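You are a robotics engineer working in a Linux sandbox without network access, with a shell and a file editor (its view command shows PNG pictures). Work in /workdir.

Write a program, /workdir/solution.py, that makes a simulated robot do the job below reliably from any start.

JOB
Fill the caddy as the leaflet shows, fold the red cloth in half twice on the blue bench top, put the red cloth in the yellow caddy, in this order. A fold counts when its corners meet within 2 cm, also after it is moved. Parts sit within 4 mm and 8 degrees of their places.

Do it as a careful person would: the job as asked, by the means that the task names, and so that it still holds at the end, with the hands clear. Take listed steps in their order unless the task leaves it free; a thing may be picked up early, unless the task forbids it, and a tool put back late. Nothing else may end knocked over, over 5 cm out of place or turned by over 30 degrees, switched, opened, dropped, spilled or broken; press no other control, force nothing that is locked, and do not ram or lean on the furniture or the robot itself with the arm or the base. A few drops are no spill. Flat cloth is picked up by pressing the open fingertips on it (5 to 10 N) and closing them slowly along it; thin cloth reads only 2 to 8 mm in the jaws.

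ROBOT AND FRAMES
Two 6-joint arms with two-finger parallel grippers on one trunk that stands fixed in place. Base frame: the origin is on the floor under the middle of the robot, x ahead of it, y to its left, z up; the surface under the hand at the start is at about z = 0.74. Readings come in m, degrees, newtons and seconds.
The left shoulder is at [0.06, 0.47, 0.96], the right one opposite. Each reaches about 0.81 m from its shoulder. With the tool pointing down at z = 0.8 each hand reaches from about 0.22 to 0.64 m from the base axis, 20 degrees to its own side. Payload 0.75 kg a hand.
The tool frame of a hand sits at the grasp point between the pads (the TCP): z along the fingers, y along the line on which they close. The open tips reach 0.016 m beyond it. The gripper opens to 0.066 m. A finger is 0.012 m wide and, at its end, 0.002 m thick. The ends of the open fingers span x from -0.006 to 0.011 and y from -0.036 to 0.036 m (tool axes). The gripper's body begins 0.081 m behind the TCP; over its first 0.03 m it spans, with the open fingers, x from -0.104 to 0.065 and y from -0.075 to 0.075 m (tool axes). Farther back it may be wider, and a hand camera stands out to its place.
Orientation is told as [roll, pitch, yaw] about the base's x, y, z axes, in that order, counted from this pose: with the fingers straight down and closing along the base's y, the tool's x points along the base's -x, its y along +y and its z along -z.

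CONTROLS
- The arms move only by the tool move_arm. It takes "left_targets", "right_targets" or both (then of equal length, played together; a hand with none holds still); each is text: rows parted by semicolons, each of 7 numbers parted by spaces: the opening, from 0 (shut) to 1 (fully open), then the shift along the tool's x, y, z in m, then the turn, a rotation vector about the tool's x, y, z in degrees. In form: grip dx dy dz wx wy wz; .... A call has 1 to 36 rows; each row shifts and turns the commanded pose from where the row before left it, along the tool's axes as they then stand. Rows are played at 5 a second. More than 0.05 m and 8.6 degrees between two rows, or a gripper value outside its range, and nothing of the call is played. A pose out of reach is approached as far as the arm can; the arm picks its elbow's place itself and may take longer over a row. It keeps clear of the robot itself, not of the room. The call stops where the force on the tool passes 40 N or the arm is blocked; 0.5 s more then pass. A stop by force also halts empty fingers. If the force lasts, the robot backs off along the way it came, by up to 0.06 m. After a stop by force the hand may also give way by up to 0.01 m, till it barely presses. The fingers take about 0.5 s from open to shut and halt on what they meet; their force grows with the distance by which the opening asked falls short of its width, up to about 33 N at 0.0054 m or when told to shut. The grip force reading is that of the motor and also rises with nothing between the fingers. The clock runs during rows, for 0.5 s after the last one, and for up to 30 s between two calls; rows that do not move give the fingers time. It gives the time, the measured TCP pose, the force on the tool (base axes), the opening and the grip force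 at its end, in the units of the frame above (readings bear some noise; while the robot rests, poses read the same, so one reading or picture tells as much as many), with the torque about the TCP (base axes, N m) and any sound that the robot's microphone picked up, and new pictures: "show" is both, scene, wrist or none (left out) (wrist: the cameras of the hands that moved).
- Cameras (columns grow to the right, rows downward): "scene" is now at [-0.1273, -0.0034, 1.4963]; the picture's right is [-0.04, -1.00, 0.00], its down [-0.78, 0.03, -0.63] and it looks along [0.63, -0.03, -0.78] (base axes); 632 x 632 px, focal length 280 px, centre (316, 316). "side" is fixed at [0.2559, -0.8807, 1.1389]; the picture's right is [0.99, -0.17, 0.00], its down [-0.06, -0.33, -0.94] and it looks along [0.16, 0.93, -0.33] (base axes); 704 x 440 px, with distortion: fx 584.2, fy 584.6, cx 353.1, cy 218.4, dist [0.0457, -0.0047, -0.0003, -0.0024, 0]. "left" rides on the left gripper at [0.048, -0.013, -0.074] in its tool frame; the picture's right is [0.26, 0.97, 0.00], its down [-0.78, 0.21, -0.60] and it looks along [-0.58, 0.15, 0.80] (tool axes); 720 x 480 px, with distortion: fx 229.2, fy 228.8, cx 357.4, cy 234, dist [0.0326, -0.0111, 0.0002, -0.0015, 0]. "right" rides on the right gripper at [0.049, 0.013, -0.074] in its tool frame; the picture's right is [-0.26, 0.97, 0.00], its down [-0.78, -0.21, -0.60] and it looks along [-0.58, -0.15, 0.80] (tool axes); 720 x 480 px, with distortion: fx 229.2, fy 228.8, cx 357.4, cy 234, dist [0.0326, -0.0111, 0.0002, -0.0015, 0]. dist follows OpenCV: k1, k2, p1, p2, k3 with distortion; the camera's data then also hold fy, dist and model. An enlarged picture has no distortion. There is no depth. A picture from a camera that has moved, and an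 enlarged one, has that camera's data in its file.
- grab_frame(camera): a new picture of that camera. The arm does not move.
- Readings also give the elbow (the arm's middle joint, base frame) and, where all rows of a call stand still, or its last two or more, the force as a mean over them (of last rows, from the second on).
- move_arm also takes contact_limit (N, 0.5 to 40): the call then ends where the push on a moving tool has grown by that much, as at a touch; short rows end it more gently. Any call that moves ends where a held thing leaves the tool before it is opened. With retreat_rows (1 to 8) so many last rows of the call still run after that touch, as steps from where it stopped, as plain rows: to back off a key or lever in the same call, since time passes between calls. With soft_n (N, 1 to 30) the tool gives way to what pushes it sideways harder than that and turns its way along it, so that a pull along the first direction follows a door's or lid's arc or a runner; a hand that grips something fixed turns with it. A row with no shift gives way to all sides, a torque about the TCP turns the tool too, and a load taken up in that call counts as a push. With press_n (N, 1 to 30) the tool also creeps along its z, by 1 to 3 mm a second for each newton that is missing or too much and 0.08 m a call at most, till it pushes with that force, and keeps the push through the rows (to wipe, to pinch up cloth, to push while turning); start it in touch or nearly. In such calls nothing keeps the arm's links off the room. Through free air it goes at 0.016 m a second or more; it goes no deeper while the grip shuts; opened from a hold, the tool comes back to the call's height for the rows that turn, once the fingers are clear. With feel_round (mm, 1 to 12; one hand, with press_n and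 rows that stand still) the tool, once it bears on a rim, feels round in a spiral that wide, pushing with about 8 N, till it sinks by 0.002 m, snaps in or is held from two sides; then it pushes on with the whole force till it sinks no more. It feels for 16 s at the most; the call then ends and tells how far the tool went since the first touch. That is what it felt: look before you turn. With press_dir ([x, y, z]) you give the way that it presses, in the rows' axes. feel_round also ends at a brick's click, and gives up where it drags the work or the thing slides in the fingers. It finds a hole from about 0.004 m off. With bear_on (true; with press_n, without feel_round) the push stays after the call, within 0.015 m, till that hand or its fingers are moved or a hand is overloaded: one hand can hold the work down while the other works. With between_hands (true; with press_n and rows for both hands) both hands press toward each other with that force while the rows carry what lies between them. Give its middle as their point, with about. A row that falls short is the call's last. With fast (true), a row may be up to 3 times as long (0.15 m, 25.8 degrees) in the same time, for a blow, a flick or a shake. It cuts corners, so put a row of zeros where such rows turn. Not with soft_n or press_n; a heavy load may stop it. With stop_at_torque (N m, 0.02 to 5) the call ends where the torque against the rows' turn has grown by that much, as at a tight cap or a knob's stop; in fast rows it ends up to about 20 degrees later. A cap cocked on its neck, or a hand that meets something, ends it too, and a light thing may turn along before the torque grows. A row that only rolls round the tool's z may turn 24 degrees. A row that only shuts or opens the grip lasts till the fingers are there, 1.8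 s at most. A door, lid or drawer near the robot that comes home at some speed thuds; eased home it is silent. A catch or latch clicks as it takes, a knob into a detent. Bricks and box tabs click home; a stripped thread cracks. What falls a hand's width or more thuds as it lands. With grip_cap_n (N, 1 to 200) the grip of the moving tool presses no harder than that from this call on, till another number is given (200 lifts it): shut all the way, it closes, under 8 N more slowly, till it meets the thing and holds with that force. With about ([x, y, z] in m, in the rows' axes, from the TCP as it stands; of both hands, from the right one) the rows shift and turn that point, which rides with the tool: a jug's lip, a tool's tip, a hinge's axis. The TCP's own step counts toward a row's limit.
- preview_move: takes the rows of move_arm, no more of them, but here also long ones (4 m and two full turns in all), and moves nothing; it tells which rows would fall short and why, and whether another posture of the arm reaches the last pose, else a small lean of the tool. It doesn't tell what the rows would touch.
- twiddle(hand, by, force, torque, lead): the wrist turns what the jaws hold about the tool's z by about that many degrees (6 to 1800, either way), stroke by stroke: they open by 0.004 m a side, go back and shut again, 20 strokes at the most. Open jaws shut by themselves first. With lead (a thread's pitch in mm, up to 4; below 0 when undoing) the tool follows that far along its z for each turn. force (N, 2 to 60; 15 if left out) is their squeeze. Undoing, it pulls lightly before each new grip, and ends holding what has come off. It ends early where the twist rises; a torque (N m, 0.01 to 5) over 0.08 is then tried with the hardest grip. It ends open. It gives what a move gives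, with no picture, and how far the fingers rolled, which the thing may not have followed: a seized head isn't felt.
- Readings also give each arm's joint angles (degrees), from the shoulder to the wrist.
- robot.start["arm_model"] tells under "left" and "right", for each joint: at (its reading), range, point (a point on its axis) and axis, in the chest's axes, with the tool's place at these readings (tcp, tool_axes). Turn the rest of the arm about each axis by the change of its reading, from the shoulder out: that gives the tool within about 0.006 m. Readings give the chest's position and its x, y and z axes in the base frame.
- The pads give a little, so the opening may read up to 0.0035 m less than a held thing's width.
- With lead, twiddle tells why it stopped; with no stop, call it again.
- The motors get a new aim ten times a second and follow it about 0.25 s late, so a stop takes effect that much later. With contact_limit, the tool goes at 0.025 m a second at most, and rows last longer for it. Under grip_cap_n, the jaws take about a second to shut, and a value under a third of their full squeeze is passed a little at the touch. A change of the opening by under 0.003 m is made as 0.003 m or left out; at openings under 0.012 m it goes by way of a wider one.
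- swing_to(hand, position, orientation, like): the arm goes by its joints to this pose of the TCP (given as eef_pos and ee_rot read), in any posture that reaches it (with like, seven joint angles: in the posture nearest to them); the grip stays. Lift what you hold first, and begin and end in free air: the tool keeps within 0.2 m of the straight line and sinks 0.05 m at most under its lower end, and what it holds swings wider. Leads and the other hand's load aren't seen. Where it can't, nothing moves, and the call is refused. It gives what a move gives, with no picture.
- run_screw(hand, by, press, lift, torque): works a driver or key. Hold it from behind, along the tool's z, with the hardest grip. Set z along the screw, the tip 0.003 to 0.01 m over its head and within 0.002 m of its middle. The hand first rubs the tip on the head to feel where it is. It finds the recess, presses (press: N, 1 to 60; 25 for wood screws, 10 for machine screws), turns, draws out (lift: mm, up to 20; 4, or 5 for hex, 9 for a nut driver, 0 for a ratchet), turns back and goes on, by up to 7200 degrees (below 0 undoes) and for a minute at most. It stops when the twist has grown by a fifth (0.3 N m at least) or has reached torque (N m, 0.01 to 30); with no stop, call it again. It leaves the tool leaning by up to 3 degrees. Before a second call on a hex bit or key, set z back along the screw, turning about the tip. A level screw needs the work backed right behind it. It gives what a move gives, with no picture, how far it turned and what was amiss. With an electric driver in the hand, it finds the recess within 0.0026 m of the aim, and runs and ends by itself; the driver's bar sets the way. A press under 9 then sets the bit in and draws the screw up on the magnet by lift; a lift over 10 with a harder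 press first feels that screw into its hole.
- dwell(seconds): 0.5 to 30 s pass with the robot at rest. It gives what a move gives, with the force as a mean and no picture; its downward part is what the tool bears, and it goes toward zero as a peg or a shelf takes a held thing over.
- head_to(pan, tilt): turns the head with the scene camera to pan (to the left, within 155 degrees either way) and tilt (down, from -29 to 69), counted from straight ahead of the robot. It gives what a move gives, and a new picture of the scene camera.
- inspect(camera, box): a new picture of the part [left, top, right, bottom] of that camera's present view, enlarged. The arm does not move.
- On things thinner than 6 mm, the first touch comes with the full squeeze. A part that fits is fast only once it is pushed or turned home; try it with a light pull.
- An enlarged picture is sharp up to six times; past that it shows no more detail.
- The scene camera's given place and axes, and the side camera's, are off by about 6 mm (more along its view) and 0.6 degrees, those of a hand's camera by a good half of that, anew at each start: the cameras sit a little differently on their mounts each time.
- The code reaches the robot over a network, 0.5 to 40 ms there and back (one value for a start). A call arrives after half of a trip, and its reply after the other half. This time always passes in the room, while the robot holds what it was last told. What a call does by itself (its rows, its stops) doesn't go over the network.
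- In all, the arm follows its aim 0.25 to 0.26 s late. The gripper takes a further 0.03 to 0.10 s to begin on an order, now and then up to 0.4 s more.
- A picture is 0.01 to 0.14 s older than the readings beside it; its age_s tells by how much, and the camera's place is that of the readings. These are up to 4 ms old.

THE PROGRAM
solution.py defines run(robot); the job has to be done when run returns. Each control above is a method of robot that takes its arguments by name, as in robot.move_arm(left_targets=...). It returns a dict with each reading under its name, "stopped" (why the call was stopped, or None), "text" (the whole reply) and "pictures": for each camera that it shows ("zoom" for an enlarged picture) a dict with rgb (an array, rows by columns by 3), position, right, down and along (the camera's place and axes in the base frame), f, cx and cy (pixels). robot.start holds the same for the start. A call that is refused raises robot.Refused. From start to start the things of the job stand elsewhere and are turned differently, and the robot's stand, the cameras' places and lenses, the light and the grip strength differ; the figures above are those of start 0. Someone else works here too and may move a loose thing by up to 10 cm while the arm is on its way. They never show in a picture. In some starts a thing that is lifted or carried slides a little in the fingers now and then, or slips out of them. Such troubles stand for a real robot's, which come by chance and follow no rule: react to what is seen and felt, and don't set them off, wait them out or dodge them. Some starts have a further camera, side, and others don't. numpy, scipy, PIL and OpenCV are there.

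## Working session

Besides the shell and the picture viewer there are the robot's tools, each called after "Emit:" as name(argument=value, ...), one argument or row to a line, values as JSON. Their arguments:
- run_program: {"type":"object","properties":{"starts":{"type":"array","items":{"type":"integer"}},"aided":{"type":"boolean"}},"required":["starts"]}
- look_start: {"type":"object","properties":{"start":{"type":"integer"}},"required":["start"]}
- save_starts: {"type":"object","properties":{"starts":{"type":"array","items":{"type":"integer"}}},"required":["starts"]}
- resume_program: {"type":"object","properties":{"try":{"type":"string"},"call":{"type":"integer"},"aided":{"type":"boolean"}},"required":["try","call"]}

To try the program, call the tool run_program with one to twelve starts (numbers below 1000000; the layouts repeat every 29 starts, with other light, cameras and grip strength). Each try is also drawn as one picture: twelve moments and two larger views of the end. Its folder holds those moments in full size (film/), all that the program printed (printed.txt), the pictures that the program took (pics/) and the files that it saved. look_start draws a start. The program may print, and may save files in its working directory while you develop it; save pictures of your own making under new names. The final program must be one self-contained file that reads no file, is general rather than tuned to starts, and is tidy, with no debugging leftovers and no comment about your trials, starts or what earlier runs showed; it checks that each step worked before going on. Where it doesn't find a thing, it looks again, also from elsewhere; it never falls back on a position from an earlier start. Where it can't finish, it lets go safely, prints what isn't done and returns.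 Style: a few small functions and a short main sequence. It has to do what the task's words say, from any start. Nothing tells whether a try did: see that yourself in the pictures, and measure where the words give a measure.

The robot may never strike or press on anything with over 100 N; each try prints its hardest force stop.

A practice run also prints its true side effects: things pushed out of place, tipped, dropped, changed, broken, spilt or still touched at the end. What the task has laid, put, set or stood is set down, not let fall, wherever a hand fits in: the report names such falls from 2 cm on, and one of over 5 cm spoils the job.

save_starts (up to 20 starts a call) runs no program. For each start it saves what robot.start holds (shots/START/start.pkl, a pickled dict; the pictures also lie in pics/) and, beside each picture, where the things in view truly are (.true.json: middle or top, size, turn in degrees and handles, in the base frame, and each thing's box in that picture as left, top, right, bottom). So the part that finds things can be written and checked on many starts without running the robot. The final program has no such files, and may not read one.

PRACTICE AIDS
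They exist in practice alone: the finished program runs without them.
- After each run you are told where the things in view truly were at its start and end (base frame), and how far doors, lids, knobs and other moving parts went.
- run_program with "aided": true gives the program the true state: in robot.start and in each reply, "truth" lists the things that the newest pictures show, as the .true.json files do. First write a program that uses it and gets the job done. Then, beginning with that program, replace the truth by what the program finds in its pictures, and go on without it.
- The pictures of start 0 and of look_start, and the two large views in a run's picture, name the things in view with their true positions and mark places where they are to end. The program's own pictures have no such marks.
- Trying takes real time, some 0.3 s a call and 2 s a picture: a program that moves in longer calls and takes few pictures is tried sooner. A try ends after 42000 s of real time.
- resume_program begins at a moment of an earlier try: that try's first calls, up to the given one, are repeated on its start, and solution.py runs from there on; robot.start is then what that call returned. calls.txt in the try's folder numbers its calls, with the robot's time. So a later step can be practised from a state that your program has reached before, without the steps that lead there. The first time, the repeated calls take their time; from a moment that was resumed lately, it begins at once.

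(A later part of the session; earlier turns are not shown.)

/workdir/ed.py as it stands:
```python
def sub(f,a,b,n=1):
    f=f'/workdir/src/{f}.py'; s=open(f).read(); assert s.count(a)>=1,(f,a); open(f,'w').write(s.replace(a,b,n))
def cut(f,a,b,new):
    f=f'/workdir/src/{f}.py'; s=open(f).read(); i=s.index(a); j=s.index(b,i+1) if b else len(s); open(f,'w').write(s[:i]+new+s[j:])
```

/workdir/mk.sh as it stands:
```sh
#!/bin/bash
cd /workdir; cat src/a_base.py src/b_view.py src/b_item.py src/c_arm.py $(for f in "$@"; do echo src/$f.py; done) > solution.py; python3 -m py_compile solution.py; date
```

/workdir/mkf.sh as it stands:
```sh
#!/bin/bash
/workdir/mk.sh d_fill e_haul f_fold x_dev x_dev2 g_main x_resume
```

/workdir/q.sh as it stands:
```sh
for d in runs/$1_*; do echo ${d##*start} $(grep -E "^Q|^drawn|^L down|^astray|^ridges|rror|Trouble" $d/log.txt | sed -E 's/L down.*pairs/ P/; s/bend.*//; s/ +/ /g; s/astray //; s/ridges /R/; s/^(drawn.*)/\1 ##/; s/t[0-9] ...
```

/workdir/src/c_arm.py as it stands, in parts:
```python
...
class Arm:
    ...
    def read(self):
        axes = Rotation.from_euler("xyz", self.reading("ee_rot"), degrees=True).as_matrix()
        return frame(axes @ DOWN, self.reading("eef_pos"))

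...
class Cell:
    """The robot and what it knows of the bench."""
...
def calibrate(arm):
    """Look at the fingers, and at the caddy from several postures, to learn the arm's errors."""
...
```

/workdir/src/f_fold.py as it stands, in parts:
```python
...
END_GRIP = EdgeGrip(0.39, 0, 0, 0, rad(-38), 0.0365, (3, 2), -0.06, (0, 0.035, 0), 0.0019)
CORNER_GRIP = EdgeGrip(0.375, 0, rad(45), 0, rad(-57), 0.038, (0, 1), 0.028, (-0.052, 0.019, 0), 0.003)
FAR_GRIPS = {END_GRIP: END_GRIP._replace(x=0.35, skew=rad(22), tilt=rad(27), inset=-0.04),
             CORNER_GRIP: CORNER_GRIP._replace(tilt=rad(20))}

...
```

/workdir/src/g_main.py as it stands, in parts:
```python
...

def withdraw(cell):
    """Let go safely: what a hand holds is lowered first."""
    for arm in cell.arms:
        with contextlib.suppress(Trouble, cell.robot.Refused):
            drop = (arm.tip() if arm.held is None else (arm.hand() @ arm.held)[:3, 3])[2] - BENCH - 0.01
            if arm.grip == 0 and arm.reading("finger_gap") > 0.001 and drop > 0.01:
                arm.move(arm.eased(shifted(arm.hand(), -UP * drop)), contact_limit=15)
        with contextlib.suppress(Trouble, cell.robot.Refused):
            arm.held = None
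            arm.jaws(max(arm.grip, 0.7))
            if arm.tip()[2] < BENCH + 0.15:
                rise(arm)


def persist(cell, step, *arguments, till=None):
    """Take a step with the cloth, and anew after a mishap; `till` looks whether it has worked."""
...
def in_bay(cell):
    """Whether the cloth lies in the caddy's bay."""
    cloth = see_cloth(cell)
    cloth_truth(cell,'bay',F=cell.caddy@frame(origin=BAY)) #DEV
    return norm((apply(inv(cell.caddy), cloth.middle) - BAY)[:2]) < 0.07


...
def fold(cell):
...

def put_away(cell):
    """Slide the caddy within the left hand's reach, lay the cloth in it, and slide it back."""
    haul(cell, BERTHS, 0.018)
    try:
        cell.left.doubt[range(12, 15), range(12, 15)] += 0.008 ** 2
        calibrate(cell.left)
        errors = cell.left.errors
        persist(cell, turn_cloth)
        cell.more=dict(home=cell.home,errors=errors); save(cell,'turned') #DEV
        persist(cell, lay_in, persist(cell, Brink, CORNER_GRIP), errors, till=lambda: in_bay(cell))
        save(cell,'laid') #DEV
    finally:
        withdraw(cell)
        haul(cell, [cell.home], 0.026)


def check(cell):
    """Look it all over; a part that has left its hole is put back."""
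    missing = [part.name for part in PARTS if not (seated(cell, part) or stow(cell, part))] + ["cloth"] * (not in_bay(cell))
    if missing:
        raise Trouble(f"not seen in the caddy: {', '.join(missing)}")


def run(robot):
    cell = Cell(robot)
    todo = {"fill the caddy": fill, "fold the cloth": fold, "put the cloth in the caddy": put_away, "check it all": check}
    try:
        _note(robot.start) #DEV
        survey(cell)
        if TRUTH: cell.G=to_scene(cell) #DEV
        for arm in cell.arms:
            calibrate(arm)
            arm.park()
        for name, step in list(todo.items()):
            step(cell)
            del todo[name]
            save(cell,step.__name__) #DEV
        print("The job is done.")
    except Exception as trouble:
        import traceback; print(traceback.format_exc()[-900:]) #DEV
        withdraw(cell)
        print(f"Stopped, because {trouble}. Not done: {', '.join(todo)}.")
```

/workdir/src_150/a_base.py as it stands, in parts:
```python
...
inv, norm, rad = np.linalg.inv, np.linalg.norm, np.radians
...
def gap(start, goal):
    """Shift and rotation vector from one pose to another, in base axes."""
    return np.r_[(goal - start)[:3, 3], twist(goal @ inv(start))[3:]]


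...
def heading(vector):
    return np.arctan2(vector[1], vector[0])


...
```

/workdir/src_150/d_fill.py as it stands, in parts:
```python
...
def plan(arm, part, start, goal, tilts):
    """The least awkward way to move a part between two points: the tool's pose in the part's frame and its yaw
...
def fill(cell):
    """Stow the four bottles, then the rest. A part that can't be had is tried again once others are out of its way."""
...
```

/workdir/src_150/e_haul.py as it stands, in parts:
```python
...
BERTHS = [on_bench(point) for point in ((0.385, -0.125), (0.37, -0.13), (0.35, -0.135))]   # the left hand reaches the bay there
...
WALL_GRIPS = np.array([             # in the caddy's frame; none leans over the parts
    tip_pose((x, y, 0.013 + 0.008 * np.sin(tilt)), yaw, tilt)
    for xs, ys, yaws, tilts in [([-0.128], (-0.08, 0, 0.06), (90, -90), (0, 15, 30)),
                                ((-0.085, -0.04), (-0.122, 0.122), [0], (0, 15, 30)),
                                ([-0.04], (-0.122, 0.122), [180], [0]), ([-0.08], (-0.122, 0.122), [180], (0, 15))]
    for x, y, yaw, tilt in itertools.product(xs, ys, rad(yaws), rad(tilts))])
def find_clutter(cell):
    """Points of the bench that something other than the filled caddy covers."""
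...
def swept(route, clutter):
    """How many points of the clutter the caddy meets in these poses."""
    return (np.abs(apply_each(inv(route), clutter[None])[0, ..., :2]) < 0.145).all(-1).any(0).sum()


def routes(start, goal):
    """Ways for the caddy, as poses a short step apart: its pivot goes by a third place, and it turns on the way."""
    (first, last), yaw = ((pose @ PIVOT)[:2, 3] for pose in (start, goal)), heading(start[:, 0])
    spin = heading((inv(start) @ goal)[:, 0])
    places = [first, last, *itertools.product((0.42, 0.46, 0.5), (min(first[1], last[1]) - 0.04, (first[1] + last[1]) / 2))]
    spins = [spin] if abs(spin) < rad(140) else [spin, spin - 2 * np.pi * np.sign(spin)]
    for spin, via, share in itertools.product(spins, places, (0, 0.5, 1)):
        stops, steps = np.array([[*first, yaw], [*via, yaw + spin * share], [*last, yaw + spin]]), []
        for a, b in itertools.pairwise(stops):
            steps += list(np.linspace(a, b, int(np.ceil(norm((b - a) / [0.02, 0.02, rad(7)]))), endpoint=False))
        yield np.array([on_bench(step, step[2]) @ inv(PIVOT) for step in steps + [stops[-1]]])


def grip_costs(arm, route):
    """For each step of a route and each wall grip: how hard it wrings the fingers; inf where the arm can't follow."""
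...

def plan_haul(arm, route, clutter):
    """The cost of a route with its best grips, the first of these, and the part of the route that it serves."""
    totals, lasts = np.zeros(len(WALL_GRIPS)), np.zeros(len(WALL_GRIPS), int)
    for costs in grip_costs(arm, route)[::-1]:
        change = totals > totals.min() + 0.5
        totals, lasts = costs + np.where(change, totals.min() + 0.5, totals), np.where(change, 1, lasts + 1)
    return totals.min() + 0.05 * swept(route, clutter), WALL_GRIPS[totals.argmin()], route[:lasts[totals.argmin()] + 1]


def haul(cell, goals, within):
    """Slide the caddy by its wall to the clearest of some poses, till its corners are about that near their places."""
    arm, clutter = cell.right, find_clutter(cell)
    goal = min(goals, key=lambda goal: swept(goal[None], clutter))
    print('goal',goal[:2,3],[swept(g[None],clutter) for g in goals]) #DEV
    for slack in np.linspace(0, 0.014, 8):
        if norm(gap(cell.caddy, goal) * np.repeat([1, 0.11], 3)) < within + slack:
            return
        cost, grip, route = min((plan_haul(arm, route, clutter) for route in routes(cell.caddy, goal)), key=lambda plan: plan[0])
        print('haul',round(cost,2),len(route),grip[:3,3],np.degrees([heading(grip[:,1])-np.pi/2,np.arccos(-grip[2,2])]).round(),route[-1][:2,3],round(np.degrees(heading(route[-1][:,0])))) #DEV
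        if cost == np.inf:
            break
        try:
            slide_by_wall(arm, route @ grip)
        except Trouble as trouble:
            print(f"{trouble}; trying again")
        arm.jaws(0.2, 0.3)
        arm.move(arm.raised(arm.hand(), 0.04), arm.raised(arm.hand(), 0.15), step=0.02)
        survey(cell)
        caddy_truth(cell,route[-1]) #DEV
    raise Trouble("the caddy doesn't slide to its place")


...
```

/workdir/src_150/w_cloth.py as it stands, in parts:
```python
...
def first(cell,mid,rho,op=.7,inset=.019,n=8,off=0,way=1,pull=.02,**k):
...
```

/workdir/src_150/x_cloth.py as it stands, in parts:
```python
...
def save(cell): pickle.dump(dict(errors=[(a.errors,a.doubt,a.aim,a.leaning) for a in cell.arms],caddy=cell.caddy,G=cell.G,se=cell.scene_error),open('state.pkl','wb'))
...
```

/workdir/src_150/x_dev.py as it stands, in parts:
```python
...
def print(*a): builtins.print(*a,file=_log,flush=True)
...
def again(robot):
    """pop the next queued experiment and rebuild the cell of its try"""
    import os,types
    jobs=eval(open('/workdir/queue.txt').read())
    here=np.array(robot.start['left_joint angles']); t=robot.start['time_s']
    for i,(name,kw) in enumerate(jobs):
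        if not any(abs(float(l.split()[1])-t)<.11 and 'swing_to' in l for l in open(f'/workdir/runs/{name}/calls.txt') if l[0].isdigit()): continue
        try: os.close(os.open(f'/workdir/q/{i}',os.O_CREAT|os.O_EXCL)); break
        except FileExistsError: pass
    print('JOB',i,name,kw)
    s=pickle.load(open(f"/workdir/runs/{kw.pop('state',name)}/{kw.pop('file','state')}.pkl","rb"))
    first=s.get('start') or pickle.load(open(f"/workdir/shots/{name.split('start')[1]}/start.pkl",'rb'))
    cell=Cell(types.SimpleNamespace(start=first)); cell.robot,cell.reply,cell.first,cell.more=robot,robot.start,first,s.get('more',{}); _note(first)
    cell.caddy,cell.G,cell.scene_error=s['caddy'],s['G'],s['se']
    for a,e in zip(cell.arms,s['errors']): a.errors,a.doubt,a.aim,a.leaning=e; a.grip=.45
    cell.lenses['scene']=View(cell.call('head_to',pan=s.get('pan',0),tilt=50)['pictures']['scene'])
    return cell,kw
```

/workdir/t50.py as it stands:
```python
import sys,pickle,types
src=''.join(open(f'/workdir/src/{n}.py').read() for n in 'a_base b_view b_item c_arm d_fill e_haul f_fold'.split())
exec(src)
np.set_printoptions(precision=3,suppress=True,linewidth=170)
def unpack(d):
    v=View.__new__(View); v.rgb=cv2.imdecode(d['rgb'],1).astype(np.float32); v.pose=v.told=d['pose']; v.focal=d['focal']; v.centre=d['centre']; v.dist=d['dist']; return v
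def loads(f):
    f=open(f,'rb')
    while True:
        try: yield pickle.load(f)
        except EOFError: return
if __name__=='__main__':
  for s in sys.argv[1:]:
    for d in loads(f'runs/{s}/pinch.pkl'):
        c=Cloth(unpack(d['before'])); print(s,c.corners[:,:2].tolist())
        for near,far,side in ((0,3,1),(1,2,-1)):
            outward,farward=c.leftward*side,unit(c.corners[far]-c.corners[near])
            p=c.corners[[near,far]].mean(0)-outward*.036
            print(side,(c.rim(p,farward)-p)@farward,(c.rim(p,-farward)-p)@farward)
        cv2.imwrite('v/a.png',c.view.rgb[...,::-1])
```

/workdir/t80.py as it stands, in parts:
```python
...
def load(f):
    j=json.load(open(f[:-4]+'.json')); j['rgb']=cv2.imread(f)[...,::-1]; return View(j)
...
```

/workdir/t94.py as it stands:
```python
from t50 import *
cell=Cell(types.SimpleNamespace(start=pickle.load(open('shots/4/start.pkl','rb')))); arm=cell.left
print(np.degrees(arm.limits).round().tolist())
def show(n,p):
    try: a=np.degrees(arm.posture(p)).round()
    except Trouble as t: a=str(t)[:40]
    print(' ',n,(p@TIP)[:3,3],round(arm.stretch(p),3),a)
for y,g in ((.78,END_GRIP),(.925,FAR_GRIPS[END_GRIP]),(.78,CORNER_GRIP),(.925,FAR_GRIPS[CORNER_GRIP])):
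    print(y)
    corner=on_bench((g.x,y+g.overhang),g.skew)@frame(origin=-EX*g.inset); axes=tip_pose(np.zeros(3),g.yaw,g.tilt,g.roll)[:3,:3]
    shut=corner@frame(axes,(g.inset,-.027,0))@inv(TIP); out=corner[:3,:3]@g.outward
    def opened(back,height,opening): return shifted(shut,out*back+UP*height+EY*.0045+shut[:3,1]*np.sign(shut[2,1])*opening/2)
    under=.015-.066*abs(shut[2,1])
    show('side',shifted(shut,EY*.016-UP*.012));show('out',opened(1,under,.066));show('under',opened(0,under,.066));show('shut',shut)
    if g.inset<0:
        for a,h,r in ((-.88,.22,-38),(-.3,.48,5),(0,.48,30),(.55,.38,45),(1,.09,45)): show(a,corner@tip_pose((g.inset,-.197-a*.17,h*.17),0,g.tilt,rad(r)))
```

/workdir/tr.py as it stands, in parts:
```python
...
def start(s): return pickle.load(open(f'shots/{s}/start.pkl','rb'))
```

```bash
cd /workdir && python3 - <<'EOF'
s=open('t94.py').read()
s=s.replace("print(np.degrees(arm.limits).round().tolist())","arm.limits[1,1]=2")
s=s.replace("((.78,END_GRIP),(.925,FAR_GRIPS[END_GRIP]),(.78,CORNER_GRIP),(.925,FAR_GRIPS[CORNER_GRIP]))","((.77,END_GRIP),(.92,END_GRIP._replace(x=.335,skew=rad(22),tilt=rad(30),inset=-.04)),(.92,END_GRIP._replace(x=.33,skew=rad(25),tilt=rad(25),inset=-.04)),(.92,CORNER_GRIP._replace(x=.33,tilt=rad(28))),(.92,CORNER_GRIP._replace(x=.33,yaw=rad(55),tilt=rad(18),roll=rad(-54))))")
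open('t94.py','w').write(s)
EOF
python3 t94.py
```

```text
0.77
  side [0.39  0.795 0.728] 0.57 [-54.  65.  51.  21.  96. -58.]
  out [0.39  0.793 0.735] 0.567 [-54.  64.  53.  21.  95. -58.]
  under [0.39  0.758 0.735] 0.539 [-52.  58.  65.  22.  88. -59.]
  shut [0.39  0.779 0.74 ] 0.556 [-53.  61.  58.  22.  93. -58.]
  -0.88 [0.39  0.759 0.777] 0.537 [-52.  53.  66.  22.  92. -57.]
  -0.3 [0.39  0.66  0.822] 0.382 [-27.  17. 113.  -6.  48. -23.]
  0 [0.39  0.609 0.822] 0.337 [ -5.  15. 124. -43.  47.  26.]
  0.55 [0.39  0.516 0.805] 0.349 [ 18.  25. 121. -50.  62.  53.]
  1 [0.39  0.44  0.755] 0.383 [ 29.  37. 113. -43.  64.  60.]
0.92
  side [0.345 0.947 0.728] 0.57 [-75.  68.  51.  47.  78. -60.]
  out [0.342 0.944 0.735] 0.565 [-75.  66.  53.  47.  77. -61.]
  under [0.355 0.912 0.735] 0.538 [-73.  60.  66.  50.  71. -65.]
  shut [0.345 0.931 0.74 ] 0.553 [-75.  62.  59.  48.  75. -63.]
  -0.88 [0.353 0.913 0.777] 0.533 [-73.  54.  68.  49.  74. -62.]
  -0.3 [0.39  0.821 0.822] 0.383 [-51.  21. 113.  31.  20. -58.]
  0 [0.409 0.774 0.822] 0.337 [-32.  19. 124. -90.  20.  65.]
  0.55 [0.444 0.687 0.805] 0.341 [ -9.  28. 123. -90.  45.  78.]
  1 [0.472 0.616 0.755] 0.372 [  3.  38. 116. -83.  50.  83.]
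0.92
  side [0.341 0.948 0.728] 0.575 [-75.  68.  48.  44.  80. -56.]
  out [0.338 0.945 0.735] 0.57 [-75.  66.  51.  44.  79. -56.]
  under [0.352 0.913 0.735] 0.544 [-73.  60.  63.  46.  73. -60.]
  shut [0.341 0.932 0.74 ] 0.558 [-74.  63.  57.  45.  77. -58.]
  -0.88 [0.35  0.914 0.777] 0.54 [-73.  55.  65.  45.  76. -57.]
  -0.3 [0.392 0.824 0.822] 0.401 [-49.  23. 108.  14.  25. -37.]
  0 [0.413 0.778 0.822] 0.364 [-30.  21. 117. -68.  27.  47.]
  0.55 [0.453 0.693 0.805] 0.376 [ -9.  30. 114. -76.  49.  66.]
  1 [0.485 0.624 0.755] 0.409 [  1.  41. 106. -71.  54.  71.]
0.92
  side [0.33  0.947 0.728] 0.543 [-81.  66.  64.  65.  74. -55.]
  out [0.291 0.942 0.727] 0.533 [-85.  65.  68.  64.  76. -58.]
  under [0.343 0.923 0.727] 0.522 [-79.  63.  72.  68.  71. -59.]
  shut [0.33  0.931 0.74 ] 0.525 [-80.  62.  71.  66.  73. -57.]
0.92
  side [0.33  0.947 0.728] 0.54 [-79.  64.  65.  61.  71. -48.]
  out [0.294 0.943 0.728] 0.531 [-83.  62.  69.  60.  73. -51.]
  under [0.346 0.924 0.728] 0.522 [-77.  61.  72.  64.  68. -51.]
  shut [0.33  0.931 0.74 ] 0.522 [-79.  60.  72.  62.  70. -50.]
```

```bash
cd /workdir && cat > e.py <<'EOF'
from ed import *
F='f_fold'
sub(F,"x=0.35, skew=rad(22), tilt=rad(27), inset=-0.04","x=0.33, skew=rad(24), tilt=rad(28), overhang=0.034, inset=-0.04")
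sub(F,"CORNER_GRIP._replace(tilt=rad(20))","CORNER_GRIP._replace(x=0.335, yaw=rad(55), tilt=rad(15), roll=rad(-54))")
EOF
python3 e.py; ./mkf.sh
```

```text
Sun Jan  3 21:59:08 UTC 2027
```

Emit:
run_program(
  starts=[4,33,62,91],
  aided=true,
)

```text
start 4: the program ran to its end; ended at 665 s after 594 calls; force stops 0; side effects: none; picture: runs/151_start4/film.png
truly, at the start (base frame, m): red capped bottle middle [0.252, -0.052, 0.782], turned -31.0 degrees; green capped bottle middle [0.256, 0.159, 0.782], turned 145.0 degrees; blue capped bottle middle [0.381, -0.259, 0.782], turned -142.0 degrees; purple capped bottle middle [0.441, 0.159, 0.782], turned 21.0 degrees; small spirit bottle middle [0.338, 0.136, 0.785], turned -162.0 degrees; thermometer case middle [0.622, 0.222, 0.807], turned -84.0 degrees; black labelling marker middle [0.617, 0.27, 0.807], turned -84.0 degrees; red cloth middle [0.404, 0.432, 0.741], its own corners [[0.226, 0.61, 0.741], [0.275, 0.23, 0.742], [0.573, 0.26, 0.741], [0.523, 0.638, 0.741]], 100% lying open; blue bench top top [0.56, 0.305, 0.74], turned -90.0 degrees; yellow caddy top [0.468, -0.044, 0.745], turned -177.0 degrees; yellow caddy middle [0.44, -0.045, 0.757], turned -177.0 degrees; pen stand middle [0.62, 0.246, 0.755], turned -84.0 degrees; leaflet middle [0.776, 0.413, 0.873], turned -86.0 degrees
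truly, at the end (base frame, m): red capped bottle middle [0.33, -0.114, 0.787], turned -19.0 degrees; green capped bottle middle [0.357, -0.152, 0.787], turned 159.0 degrees; blue capped bottle middle [0.386, -0.188, 0.787], turned -77.0 degrees; purple capped bottle middle [0.415, -0.227, 0.787], turned 16.0 degrees; small spirit bottle middle [0.439, -0.256, 0.789], turned -148.0 degrees; thermometer case middle [0.47, -0.269, 0.807], turned -108.0 degrees; black labelling marker middle [0.441, -0.29, 0.808], turned -109.0 degrees; red cloth middle [0.413, 0.666, 0.747], its own corners [[0.496, 0.588, 0.75], [0.497, 0.603, 0.741], [0.502, 0.589, 0.742], [0.501, 0.6, 0.745]], 28% lying open; blue bench top top [0.56, 0.305, 0.74], turned -90.0 degrees; yellow caddy top [0.491, -0.115, 0.745], turned -143.0 degrees; blue cool pack middle [0.31, -0.705, 0.748], turned -6.0 degrees

start 33: the program ran to its end; ended at 801 s after 716 calls; force stops 0; side effects: none; picture: runs/151_start33/film.png
truly, at the start (base frame, m): red capped bottle middle [0.252, -0.052, 0.782], turned -31.0 degrees; green capped bottle middle [0.256, 0.159, 0.782], turned 145.0 degrees; blue capped bottle middle [0.381, -0.259, 0.782], turned -142.0 degrees; purple capped bottle middle [0.441, 0.159, 0.782], turned 21.0 degrees; small spirit bottle middle [0.338, 0.136, 0.785], turned -162.0 degrees; thermometer case middle [0.622, 0.222, 0.807], turned -84.0 degrees; black labelling marker middle [0.617, 0.27, 0.807], turned -84.0 degrees; red cloth middle [0.404, 0.432, 0.741], its own corners [[0.226, 0.61, 0.741], [0.275, 0.23, 0.742], [0.573, 0.26, 0.741], [0.523, 0.638, 0.741]], 100% lying open; blue bench top top [0.56, 0.305, 0.74], turned -90.0 degrees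; yellow caddy top [0.468, -0.044, 0.745], turned -177.0 degrees; yellow caddy middle [0.44, -0.045, 0.757], turned -177.0 degrees; pen stand middle [0.62, 0.246, 0.755], turned -84.0 degrees
truly, at the end (base frame, m): red capped bottle middle [0.334, -0.113, 0.787], turned -29.0 degrees; green capped bottle middle [0.362, -0.15, 0.787], turned 161.0 degrees; blue capped bottle middle [0.39, -0.187, 0.787], turned -79.0 degrees; purple capped bottle middle [0.419, -0.225, 0.787], turned 94.0 degrees; small spirit bottle middle [0.442, -0.256, 0.789], turned -148.0 degrees; thermometer case middle [0.474, -0.269, 0.807], turned -87.0 degrees; black labelling marker middle [0.446, -0.29, 0.808], turned -132.0 degrees; red cloth middle [0.415, 0.67, 0.748], its own corners [[0.504, 0.597, 0.746], [0.499, 0.604, 0.741], [0.505, 0.595, 0.742], [0.504, 0.607, 0.745]], 28% lying open; blue bench top top [0.56, 0.305, 0.74], turned -90.0 degrees; yellow caddy top [0.496, -0.115, 0.745], turned -143.0 degrees; blue cool pack middle [0.31, -0.705, 0.748], turned -6.0 degrees

start 62: the program ran to its end; ended at 640 s after 571 calls; force stops 0; side effects: none; picture: runs/151_start62/film.png
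truly, at the start (base frame, m): red capped bottle middle [0.252, -0.052, 0.782], turned -31.0 degrees; green capped bottle middle [0.256, 0.159, 0.782], turned 145.0 degrees; blue capped bottle middle [0.381, -0.259, 0.782], turned -142.0 degrees; purple capped bottle middle [0.441, 0.159, 0.782], turned 21.0 degrees; small spirit bottle middle [0.338, 0.136, 0.785], turned -162.0 degrees; thermometer case middle [0.622, 0.222, 0.807], turned -84.0 degrees; black labelling marker middle [0.617, 0.27, 0.807], turned -84.0 degrees; red cloth middle [0.404, 0.432, 0.741], its own corners [[0.226, 0.61, 0.741], [0.275, 0.23, 0.742], [0.573, 0.26, 0.741], [0.523, 0.638, 0.741]], 100% lying open; blue bench top top [0.56, 0.305, 0.74], turned -90.0 degrees; yellow caddy top [0.468, -0.044, 0.745], turned -177.0 degrees; yellow caddy middle [0.44, -0.045, 0.757], turned -177.0 degrees; pen stand middle [0.62, 0.246, 0.755], turned -84.0 degrees
truly, at the end (base frame, m): red capped bottle middle [0.325, -0.065, 0.787], turned -26.0 degrees; green capped bottle middle [0.354, -0.102, 0.787], turned 150.0 degrees; blue capped bottle middle [0.383, -0.139, 0.787], turned -65.0 degrees; purple capped bottle middle [0.413, -0.177, 0.787], turned 43.0 degrees; small spirit bottle middle [0.436, -0.206, 0.789], turned -153.0 degrees; thermometer case middle [0.469, -0.219, 0.807], turned -85.0 degrees; black labelling marker middle [0.441, -0.241, 0.807], turned -108.0 degrees; red cloth middle [0.422, 0.673, 0.746], its own corners [[0.512, 0.604, 0.747], [0.509, 0.614, 0.741], [0.515, 0.6, 0.742], [0.517, 0.615, 0.745]], 28% lying open; blue bench top top [0.56, 0.305, 0.74], turned -90.0 degrees; yellow caddy top [0.487, -0.064, 0.745], turned -141.0 degrees; blue cool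 pack middle [0.31, -0.705, 0.748], turned -6.0 degrees

start 91: the program ran to its end; ended at 811 s after 684 calls; force stops 0; side effects: none; picture: runs/151_start91/film.png
truly, at the start (base frame, m): red capped bottle middle [0.252, -0.051, 0.782], turned -31.0 degrees; green capped bottle middle [0.256, 0.159, 0.782], turned 145.0 degrees; blue capped bottle middle [0.381, -0.259, 0.782], turned -142.0 degrees; purple capped bottle middle [0.441, 0.159, 0.782], turned 21.0 degrees; small spirit bottle middle [0.338, 0.137, 0.785], turned -162.0 degrees; thermometer case middle [0.622, 0.222, 0.807], turned -84.0 degrees; black labelling marker middle [0.617, 0.27, 0.807], turned -84.0 degrees; red cloth middle [0.404, 0.432, 0.741], its own corners [[0.226, 0.61, 0.741], [0.275, 0.23, 0.742], [0.573, 0.26, 0.741], [0.523, 0.638, 0.741]], 100% lying open; blue bench top top [0.56, 0.305, 0.74], turned -90.0 degrees; yellow caddy top [0.468, -0.043, 0.745], turned -177.0 degrees; yellow caddy middle [0.44, -0.045, 0.757], turned -177.0 degrees; pen stand middle [0.62, 0.246, 0.755], turned -84.0 degrees; leaflet middle [0.776, 0.413, 0.873], turned -86.0 degrees
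truly, at the end (base frame, m): red capped bottle middle [0.326, -0.113, 0.787], turned -11.0 degrees; green capped bottle middle [0.355, -0.15, 0.787], turned -168.0 degrees; blue capped bottle middle [0.384, -0.187, 0.787], turned -78.0 degrees; purple capped bottle middle [0.414, -0.223, 0.787], turned 18.0 degrees; small spirit bottle middle [0.438, -0.252, 0.789], turned -148.0 degrees; thermometer case middle [0.471, -0.265, 0.807], turned -107.0 degrees; black labelling marker middle [0.444, -0.287, 0.808], turned -107.0 degrees; red cloth middle [0.418, 0.674, 0.747], its own corners [[0.507, 0.602, 0.746], [0.501, 0.611, 0.741], [0.507, 0.599, 0.742], [0.507, 0.611, 0.745]], 28% lying open; blue bench top top [0.56, 0.305, 0.74], turned -90.0 degrees; yellow caddy top [0.487, -0.11, 0.745], turned -141.0 degrees; blue cool pack middle [0.31, -0.705, 0.748], turned -6.0 degrees
```

```bash
cd /workdir && python3 sm.py 151 | sed -E 's/\{[^}]*\}//g'; bash q.sh 151 | cut -c1-260; awk '/^SAVE fill/,0' runs/151_start4/log.txt | grep -E "^(goal|haul|caddy|SAVE|edge|F |apex|align|under|shut|laid|led|Stop|TEXT|  tool|offset)" | cut -c1-170; grep -h -E "^(apex|  tool|F fold2)" runs/151_*/log.txt
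```

```text
4 L4 ~pu0 ~th2 ~ma2 FILL@391 1h   Q-13/-10 f1:13/11 d[-2,-2] f2:18 4h Stopped, because the caddy doesn't slide to its place
33 L4 ~pu1 ~th1 ~ma0 FILL@400 1h Q-4/-2 f1:10/10 d[3,2] f2:12 8h Stopped, because the caddy doesn't slide to its place
62 L4 ~pu1 %sp+ ~th1 ~ma1 FILL@392 1h   Q0/5 f1:12/12 d[3,1] f2:15 2h Stopped, because the caddy doesn't slide to its place
91 L4 ~pu1 %re+ ~th0 %th+ ~ma2 FILL@427 1h  Q-9/-4 f1:11/12 d[3,0] f2:13 8h Stopped, because the caddy doesn't slide to its place
33 R[16, 16] R[0, 0] R[-1, 3] l -1 r 0 Q | [23, 23] g21 | [21, 15] g23 drawn [21, 18] ## P 10 11 raise Trouble("the caddy doesn't slide to its place") <run_path>.Trouble: the caddy doesn't slide to its place
4 R[14, 14] R[-2, -1] R[-2, 2] l -1 r -3 r 1 Q | [23, 21] g20 | [19, 19] g23 drawn [21, 16] ## P 12 11 raise Trouble("the caddy doesn't slide to its place") <run_path>.Trouble: the caddy doesn't slide to its place
62 R[25, 25] R[1, 9] R[-1, 3] l 0 r 0 Q | [24, 20] g24 | [17, 21] g18 drawn [22, 19] ## P 11 13 raise Trouble("the caddy doesn't slide to its place") <run_path>.Trouble: the caddy doesn't slide to its place
91 R[18, 18] R[1, 4] R[1, 6] l 4 l -2 r 1 Q | [19, 22] g16 | [18, 19] g24 drawn [24, 19] ## P 11 11 raise Trouble("the caddy doesn't slide to its place") <run_path>.Trouble: the caddy doesn't slide to its place
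SAVE fill 391.3
goal [ 0.446 -0.154] [np.int64(128), np.int64(70), np.int64(12), np.int64(0), np.int64(0)]
haul 0.3 8 [-0.043  0.122  0.029] [-180.    0.] [ 0.446 -0.154] -177
hauled r t 406.1 [ 0.49  -0.271  0.767] [-4.1  2.8 -2.  -0.4  0.6 -0.7] F [13.5, 8.6, -10.5] gap 0.0036 33.1
caddy [ 0.446 -0.15 ] -178.0 off plan [-0.  4. -1.] seen [ 0. -0. -0.] [[0, 0, 0, 0], [-1, -2, 0, 0], [0, 0, 0, 0], [-1, 0, 0, 0], [0, 1, 0, 0], [0, -1, 0, 0], [0, -1, 0,
align [-2, 0, 0]
SAVE fold1 514.5
edge [ 108.  -522.1  -24.2] 0.39
F edge [[-4, 1, 1], [2, -10, 2], [-2, -382, 1], [2, -392, 2]] d [-2, 382] S 393 0.066
edge [ 2.3 -1.3 -2.9] 0.39
F edge [[-5, -5, -15], [0, -13, -6], [-3, -383, 1], [0, -394, 2]] d [-1, 380] S 390 0.066
align [-1, 3, 0]
align [1, 0, 0]
under l t 577.6 [0.341 0.935 0.746] [-0.7 -0.  -0.6 -0.2 -0.2  0.2] F [5.2, 18.3, -8.2] gap 0.0657 0.0
shut l t 580.6 [0.337 0.952 0.765] [ 1.9  1.1  5.6  0.  -0.3 -0.1] F [-3.2, -13.8, 7.3] gap 0.0026 33.3
F shut [[-6, -9, 26], [0, -18, 28], [-2, -379, 1], [1, -391, 2]] d [-3, 372] S 383 0.0026
  tool [[-40, 10, -7], [73, -266, 215], [73, -276, 222], [-43, 1, 0]] 0.0026 33.3
apex 0.0026
offset [1, 3, 0]
F mid [[-5, -343, 74], [0, -339, 66], [-2, -380, 1], [1, -392, 2]] d [-2, 45] S 87 0.0026
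laid l t 590.9 [0.465 0.62  0.766] [ 0.3 -0.9 -0.   0.2 -0.2  0.2] F [-9.8, 1.7, 5.2] gap 0.0026 32.8
F laid [[-6, -390, 33], [-1, -386, 23], [-2, -389, 1], [-2, -403, 1]] d [-2, 8] S 35 0.0026
F fold2 [[-14, -411, 10], [-5, -402, 5], [-8, -397, 1], [-8, -412, 2]] d [-2, -2] S 18 0.0267
SAVE fold 599.1
goal [ 0.385 -0.125] [np.int64(0), np.int64(0), np.int64(58)]
haul 4.94 7 [-0.078  0.122  0.031] [-180.   15.] [ 0.464 -0.131] -140
hauled r t 613.8 [ 0.599 -0.173  0.771] [-2.7  1.6 -0.3  0.4  0.9 -1.5] F [-20.3, -9.4, 0.9] gap 0.005 32.5
led 6 r t 615.4 [ 0.601 -0.172  0.773] [-1.3  2.5  1.8 -0.2  0.   5.7] F [-18.8, -6.1, -0.8] gap 0.0066 33.3
caddy [ 0.471 -0.112] -148.0 off plan [ 7. 19. -8.] seen [0. 0. 0.] [[0, 0, 0, 0], [-1, -1, 0, 0], [0, 0, 0, 0], [-1, 0, 0, 0], [-2, 0, 0, 0], [-1, -1, 0, 0], [0, 0, 0, 0
haul 6.24 5 [-0.078  0.122  0.031] [-180.   15.] [ 0.468 -0.143] -141
hauled r t 636.5 [ 0.605 -0.192  0.774] [-0.4 -1.7  2.9  0.3  1.1 -2. ] F [-18.4, -8.6, -0.1] gap 0.0043 33.4
caddy [ 0.474 -0.132] -147.0 off plan [ 6. 12. -6.] seen [ 0. -0.  0.] [[0, 0, 0, 0], [0, 0, 0, 0], [0, 2, 0, 0], [0, 0, 0, 0], [-2, 1, 0, 0], [-1, -1, 0, 0], [-1, 0, 0, 
haul 6.05 2 [-0.078  0.122  0.031] [-180.   15.] [ 0.47  -0.126] -140
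hauled r t 654.5 [ 0.608 -0.172  0.774] [-0.1 -2.2  2.6 -0.1  0.2 -1.4] F [-18.2, -8.7, -1.0] gap 0.004 33.1
caddy [ 0.474 -0.12 ] -143.0 off plan [ 4.  6. -3.] seen [ 0. -0.  0.] [[-1, 1, 0, 0], [0, 0, 0, 0], [0, 2, 0, 0], [-1, 1, 0, 0], [-3, 1, 0, 0], [-2, 0, 0, 0], [-1, 0, 0,
haul inf 3 [-0.128 -0.077  0.029] [90.  0.] [ 0.466 -0.107] -129
Stopped, because the caddy doesn't slide to its place. Not done: put the cloth in the caddy, check it all.
  tool [[-39, 15, -8], [76, -263, 211], [76, -272, 218], [-39, 8, -1]] 0.0025 27.9
apex 0.0025
F fold2 [[-10, -403, 6], [-6, -394, 5], [-12, -395, 1], [-9, -406, 2]] d [3, 2] S 12 0.0267
  tool [[-40, 10, -7], [73, -266, 215], [73, -276, 222], [-43, 1, 0]] 0.0026 33.3
apex 0.0026
F fold2 [[-14, -411, 10], [-5, -402, 5], [-8, -397, 1], [-8, -412, 2]] d [-2, -2] S 18 0.0267
  tool [[-41, 19, -12], [72, -258, 207], [72, -268, 215], [-44, 13, -3]] 0.0027 32.0
apex 0.0024
F fold2 [[-13, -391, 7], [-5, -382, 5], [-12, -380, 1], [-12, -395, 2]] d [3, 1] S 15 0.0267
  tool [[-40, 10, -7], [77, -265, 212], [75, -274, 219], [-41, 2, -1]] 0.0024 33.0
apex 0.0024
F fold2 [[-10, -399, 6], [-7, -391, 5], [-12, -388, 1], [-11, -402, 2]] d [3, 0] S 13 0.0264
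```

View /workdir/runs/151_start4/film.png

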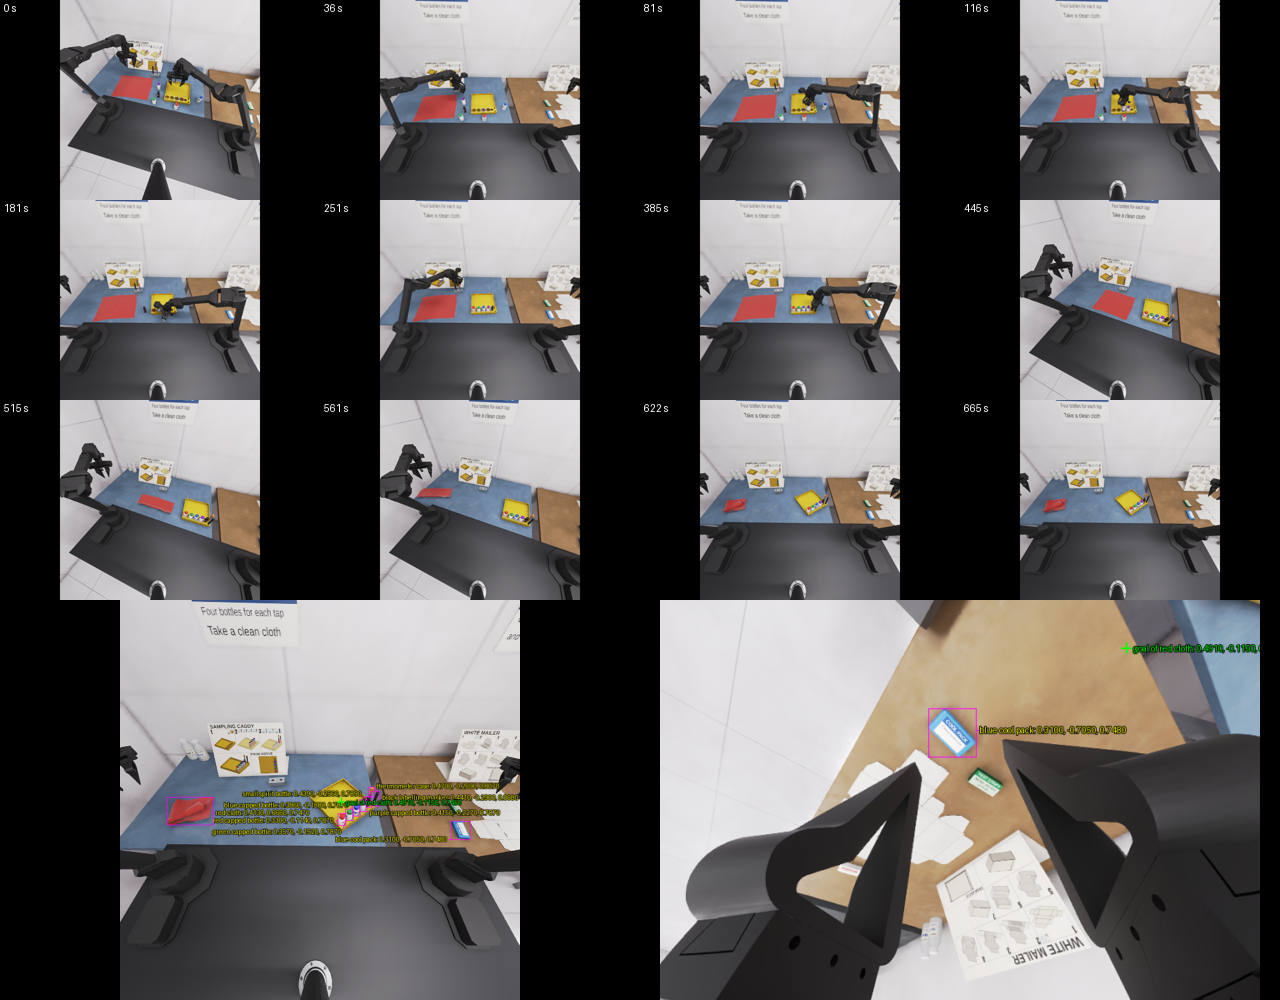

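```bash
cd /workdir && cat > e.py <<'EOF'
from ed import *
H='e_haul'
cut(H,"def plan_haul(","def haul(",'''def plan_haul(cell, route, clutter):
    """The cost of a route with its best grips, the first of these with its arm, and the part of the route that it serves."""
    grips = list(itertools.product((cell.right, cell.left), WALL_GRIPS))
    totals, lasts = np.zeros(len(grips)), np.zeros(len(grips), int)
    for costs in np.c_[grip_costs(cell.right, route), 1.5 * grip_costs(cell.left, route)][::-1]:
        change = totals > totals.min() + 0.5
        totals, lasts = costs + np.where(change, totals.min() + 0.5, totals), np.where(change, 1, lasts + 1)
    return totals.min() + 0.05 * swept(route, clutter), *grips[totals.argmin()], route[:lasts[totals.argmin()] + 1]


''')
sub(H,"    arm, clutter = cell.right, find_clutter(cell)","    clutter = find_clutter(cell)")
sub(H,"cost, grip, route = min((plan_haul(arm, route, clutter) for route in routes(cell.caddy, goal)), key=lambda plan: plan[0])",
"cost, arm, grip, route = min((plan_haul(cell, route, clutter) for route in routes(cell.caddy, goal)),\n                                     key=lambda plan: plan[0])")
sub(H,"print('haul',round(cost,2)","print('haul',arm.side,round(cost,2)")
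sub(H,'''    places = [first, last, *itertools.product((0.42, 0.46, 0.5), (min(first[1], last[1]) - 0.04, (first[1] + last[1]) / 2))]''',
'''    right, left = sorted((first[1], last[1]))
    places = [first, last, *itertools.product((0.38, 0.42, 0.46, 0.5), (right - 0.04, (right + left) / 2, left + 0.1))]''')
EOF
python3 e.py; cat > t95.py <<'EOF'
from t50 import *
import t50,glob,re,time
def sim(cell,goal,clutter):
    o=[]
    for _ in range(6):
        if norm(gap(cell.caddy,goal)*np.repeat([1,.11],3))<.01: break
        cost,arm,grip,route=min((plan_haul(cell,r,clutter) for r in routes(cell.caddy,goal)),key=lambda p:p[0])
        o.append('%s%.1f(%.2f,%.2f,%d)s%d'%(arm.side[0],cost,*route[-1][:2,3],np.degrees(heading(route[-1][:,0])),swept(route,clutter))); cell.caddy=route[-1]
    return ' '.join(o)
cell=Cell(types.SimpleNamespace(start=pickle.load(open('shots/4/start.pkl','rb'))))
for d in ['runs/151_start4','runs/151_start62']+sorted(glob.glob('runs/150_*')):
    try: home=pickle.load(open(d+'/fill.pkl','rb'))['caddy']; now=pickle.load(open(d+'/fold.pkl','rb'))['caddy']
    except Exception: continue
    O=[x for x in loads(d+'/d.pkl') if x['tag']=='over' and norm(gap(x['caddy'],now))<.01][-1]
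    cell.caddy=now; t50.overview=lambda c:unpack(O); clutter=find_clutter(cell); t=time.time()
    goal=min(BERTHS,key=lambda g:swept(g[None],clutter))
    print(d[9:],sim(cell,goal,clutter),' || ',sim(cell,home,clutter),round(time.time()-t,1))
EOF
python3 t95.py
```

```text
start4 r2.9(0.46,-0.11,-138)s3 l1.9(0.47,-0.00,-85)s0 r0.3(0.39,-0.12,0)s0  ||  r2.5(0.44,0.00,-85)s0 l0.6(0.45,-0.03,-177)s2 3.5
start62 r2.3(0.46,-0.08,-146)s0 l1.1(0.45,0.00,-86)s0 r0.2(0.39,-0.12,0)s0  ||  r1.9(0.44,0.01,-78)s2 l0.6(0.43,-0.05,-177)s0 4.0
start318 r1.7(0.51,-0.39,90)s6 r0.4(0.39,-0.12,0)s0  ||  r1.6(0.51,-0.39,90)s4 r0.5(0.57,-0.33,-178)s6 2.5
start319 r0.9(0.46,-0.26,-44)s0 r0.2(0.39,-0.12,0)s0  ||  r0.8(0.46,-0.26,-44)s1 r0.1(0.47,-0.20,-88)s0 1.1
start320 r1.4(0.52,-0.27,143)s0 r0.4(0.39,-0.12,0)s0  ||  r1.4(0.52,-0.27,136)s0 r0.2(0.52,-0.23,-162)s0 3.2
start322 r0.3(0.39,-0.12,0)s0  ||  r0.3(0.53,-0.25,124)s0 0.7
start324 r1.0(0.37,-0.13,0)s15  ||  r1.0(0.50,-0.26,81)s15 0.6
start325 r1.9(0.39,-0.12,0)s29  ||  r1.9(0.56,-0.49,119)s29 0.6
start326 r0.8(0.39,-0.12,0)s2  ||  r0.7(0.45,-0.35,-89)s2 0.6
start327 r1.0(0.44,-0.27,-20)s0 r0.2(0.39,-0.12,0)s0  ||  r1.0(0.44,-0.27,-20)s0 r0.2(0.54,-0.21,-130)s0 1.4
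start328 r1.4(0.50,-0.37,145)s0 r0.5(0.39,-0.12,0)s0  ||  r1.3(0.50,-0.37,145)s0 r0.1(0.50,-0.36,178)s0 2.8
start329 r0.7(0.39,-0.12,0)s2  ||  r0.7(0.45,-0.20,-89)s2 0.6
start330 r0.2(0.39,-0.12,0)s0  ||  r0.2(0.46,-0.31,110)s0 0.8
```

```bash
cd /workdir && cat > e.py <<'EOF'
from ed import *
G='g_main'
cut(G,"def put_away(cell):","def check(",'''def put_away(cell):
    """Slide the caddy within the left hand's reach, and lay the cloth in it."""
    haul(cell, BERTHS, 0.018)
    cell.left.doubt[range(12, 15), range(12, 15)] += 0.008 ** 2
    calibrate(cell.left)
    errors = cell.left.errors
    persist(cell, turn_cloth)
    cell.more=dict(home=cell.home,errors=errors); save(cell,'turned') #DEV
    persist(cell, lay_in, persist(cell, Brink, CORNER_GRIP), errors, till=lambda: in_bay(cell))


def slide_back(cell):
    if cell.home is not None:
        haul(cell, [cell.home], 0.026)


''')
sub(G,'''put_away, "check it all": check}''','''put_away,
            "slide the caddy back": slide_back, "check it all": check}''')
sub(G,'''        withdraw(cell)
        print(f"Stopped''','''        withdraw(cell)
        with contextlib.suppress(Exception):
            slide_back(cell)
            todo.pop("slide the caddy back", None)
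        print(f"Stopped''')
sub('x_dev',"cell.caddy,cell.G,cell.scene_error=","cell.home=cell.more.get('home'); cell.caddy,cell.G,cell.scene_error=")
EOF
python3 e.py; ./mkf.sh; grep -l queue.txt *.py *.sh; cat $(grep -l queue.txt *.py *.sh | head -1)
```

```text
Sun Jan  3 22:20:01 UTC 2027
rq.py
solution.py
# rq.py 'do' run:save[:V] ... : write the queue and tell the calls to resume from
import sys,os,glob
jobs=[]
for spec in sys.argv[2:]:
    name,save,*v=spec.split(':',2)
    t=[float(l.split()[2]) for l in open(f'runs/{name}/log.txt') if l.startswith(f'SAVE {save} ')][0]
    c=[l.split()[0] for l in open(f'runs/{name}/calls.txt') if l[0].isdigit() and 'swing_to' in l and abs(float(l.split()[1])-t)<.11]
    print(name,'call',c[-1]); jobs.append((name,dict(file=save,do=sys.argv[1],V=eval('dict(%s)'%''.join(v)))))
open('queue.txt','w').write(repr(jobs))
for f in glob.glob('q/*'): os.remove(f)
```

```bash
cd /workdir && python3 rq.py 'put_away(cell); save(cell,"put_away"); slide_back(cell); check(cell); print("The job is done.")' 151_start4:fold 151_start33:fold 151_start62:fold 151_start91:fold
```

```text
151_start4 call 550
151_start33 call 598
151_start62 call 553
151_start91 call 573
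```

Emit:
resume_program(
  try="151_start4",
  call=550,
  aided=true,
)

```text
start 4: the program ran to its end; ended at 911 s after 219 calls; force stops 0; side effects: none; picture: runs/152_start4/film.png
truly, at the start (base frame, m): red capped bottle middle [0.252, -0.052, 0.782], turned -31.0 degrees; green capped bottle middle [0.256, 0.159, 0.782], turned 145.0 degrees; blue capped bottle middle [0.381, -0.259, 0.782], turned -142.0 degrees; purple capped bottle middle [0.441, 0.159, 0.782], turned 21.0 degrees; small spirit bottle middle [0.338, 0.136, 0.785], turned -162.0 degrees; thermometer case middle [0.622, 0.222, 0.807], turned -84.0 degrees; black labelling marker middle [0.617, 0.27, 0.807], turned -84.0 degrees; red cloth middle [0.404, 0.432, 0.741], its own corners [[0.226, 0.61, 0.741], [0.275, 0.23, 0.742], [0.573, 0.26, 0.741], [0.523, 0.638, 0.741]], 100% lying open; blue bench top top [0.56, 0.305, 0.74], turned -90.0 degrees; yellow caddy top [0.468, -0.044, 0.745], turned -177.0 degrees; yellow caddy middle [0.44, -0.045, 0.757], turned -177.0 degrees; pen stand middle [0.62, 0.246, 0.755], turned -84.0 degrees; leaflet middle [0.776, 0.413, 0.873], turned -86.0 degrees
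truly, at the end (base frame, m): red capped bottle middle [0.327, 0.024, 0.787], turned -66.0 degrees; green capped bottle middle [0.335, -0.023, 0.787], turned 131.0 degrees; blue capped bottle middle [0.345, -0.069, 0.787], turned -121.0 degrees; purple capped bottle middle [0.354, -0.116, 0.787], turned -23.0 degrees; small spirit bottle middle [0.36, -0.15, 0.789], turned 180.0 degrees; thermometer case middle [0.382, -0.177, 0.807], turned -132.0 degrees; black labelling marker middle [0.349, -0.184, 0.808], turned -136.0 degrees; red cloth middle [0.466, -0.044, 0.754], its own corners [[0.553, -0.111, 0.763], [0.549, -0.09, 0.746], [0.555, -0.111, 0.762], [0.553, -0.099, 0.761]], 26% lying open; blue bench top top [0.56, 0.305, 0.74], turned -90.0 degrees; yellow caddy top [0.471, -0.05, 0.745], turned -169.0 degrees; blue cool pack middle [0.31, -0.705, 0.748], turned -6.0 degrees
```

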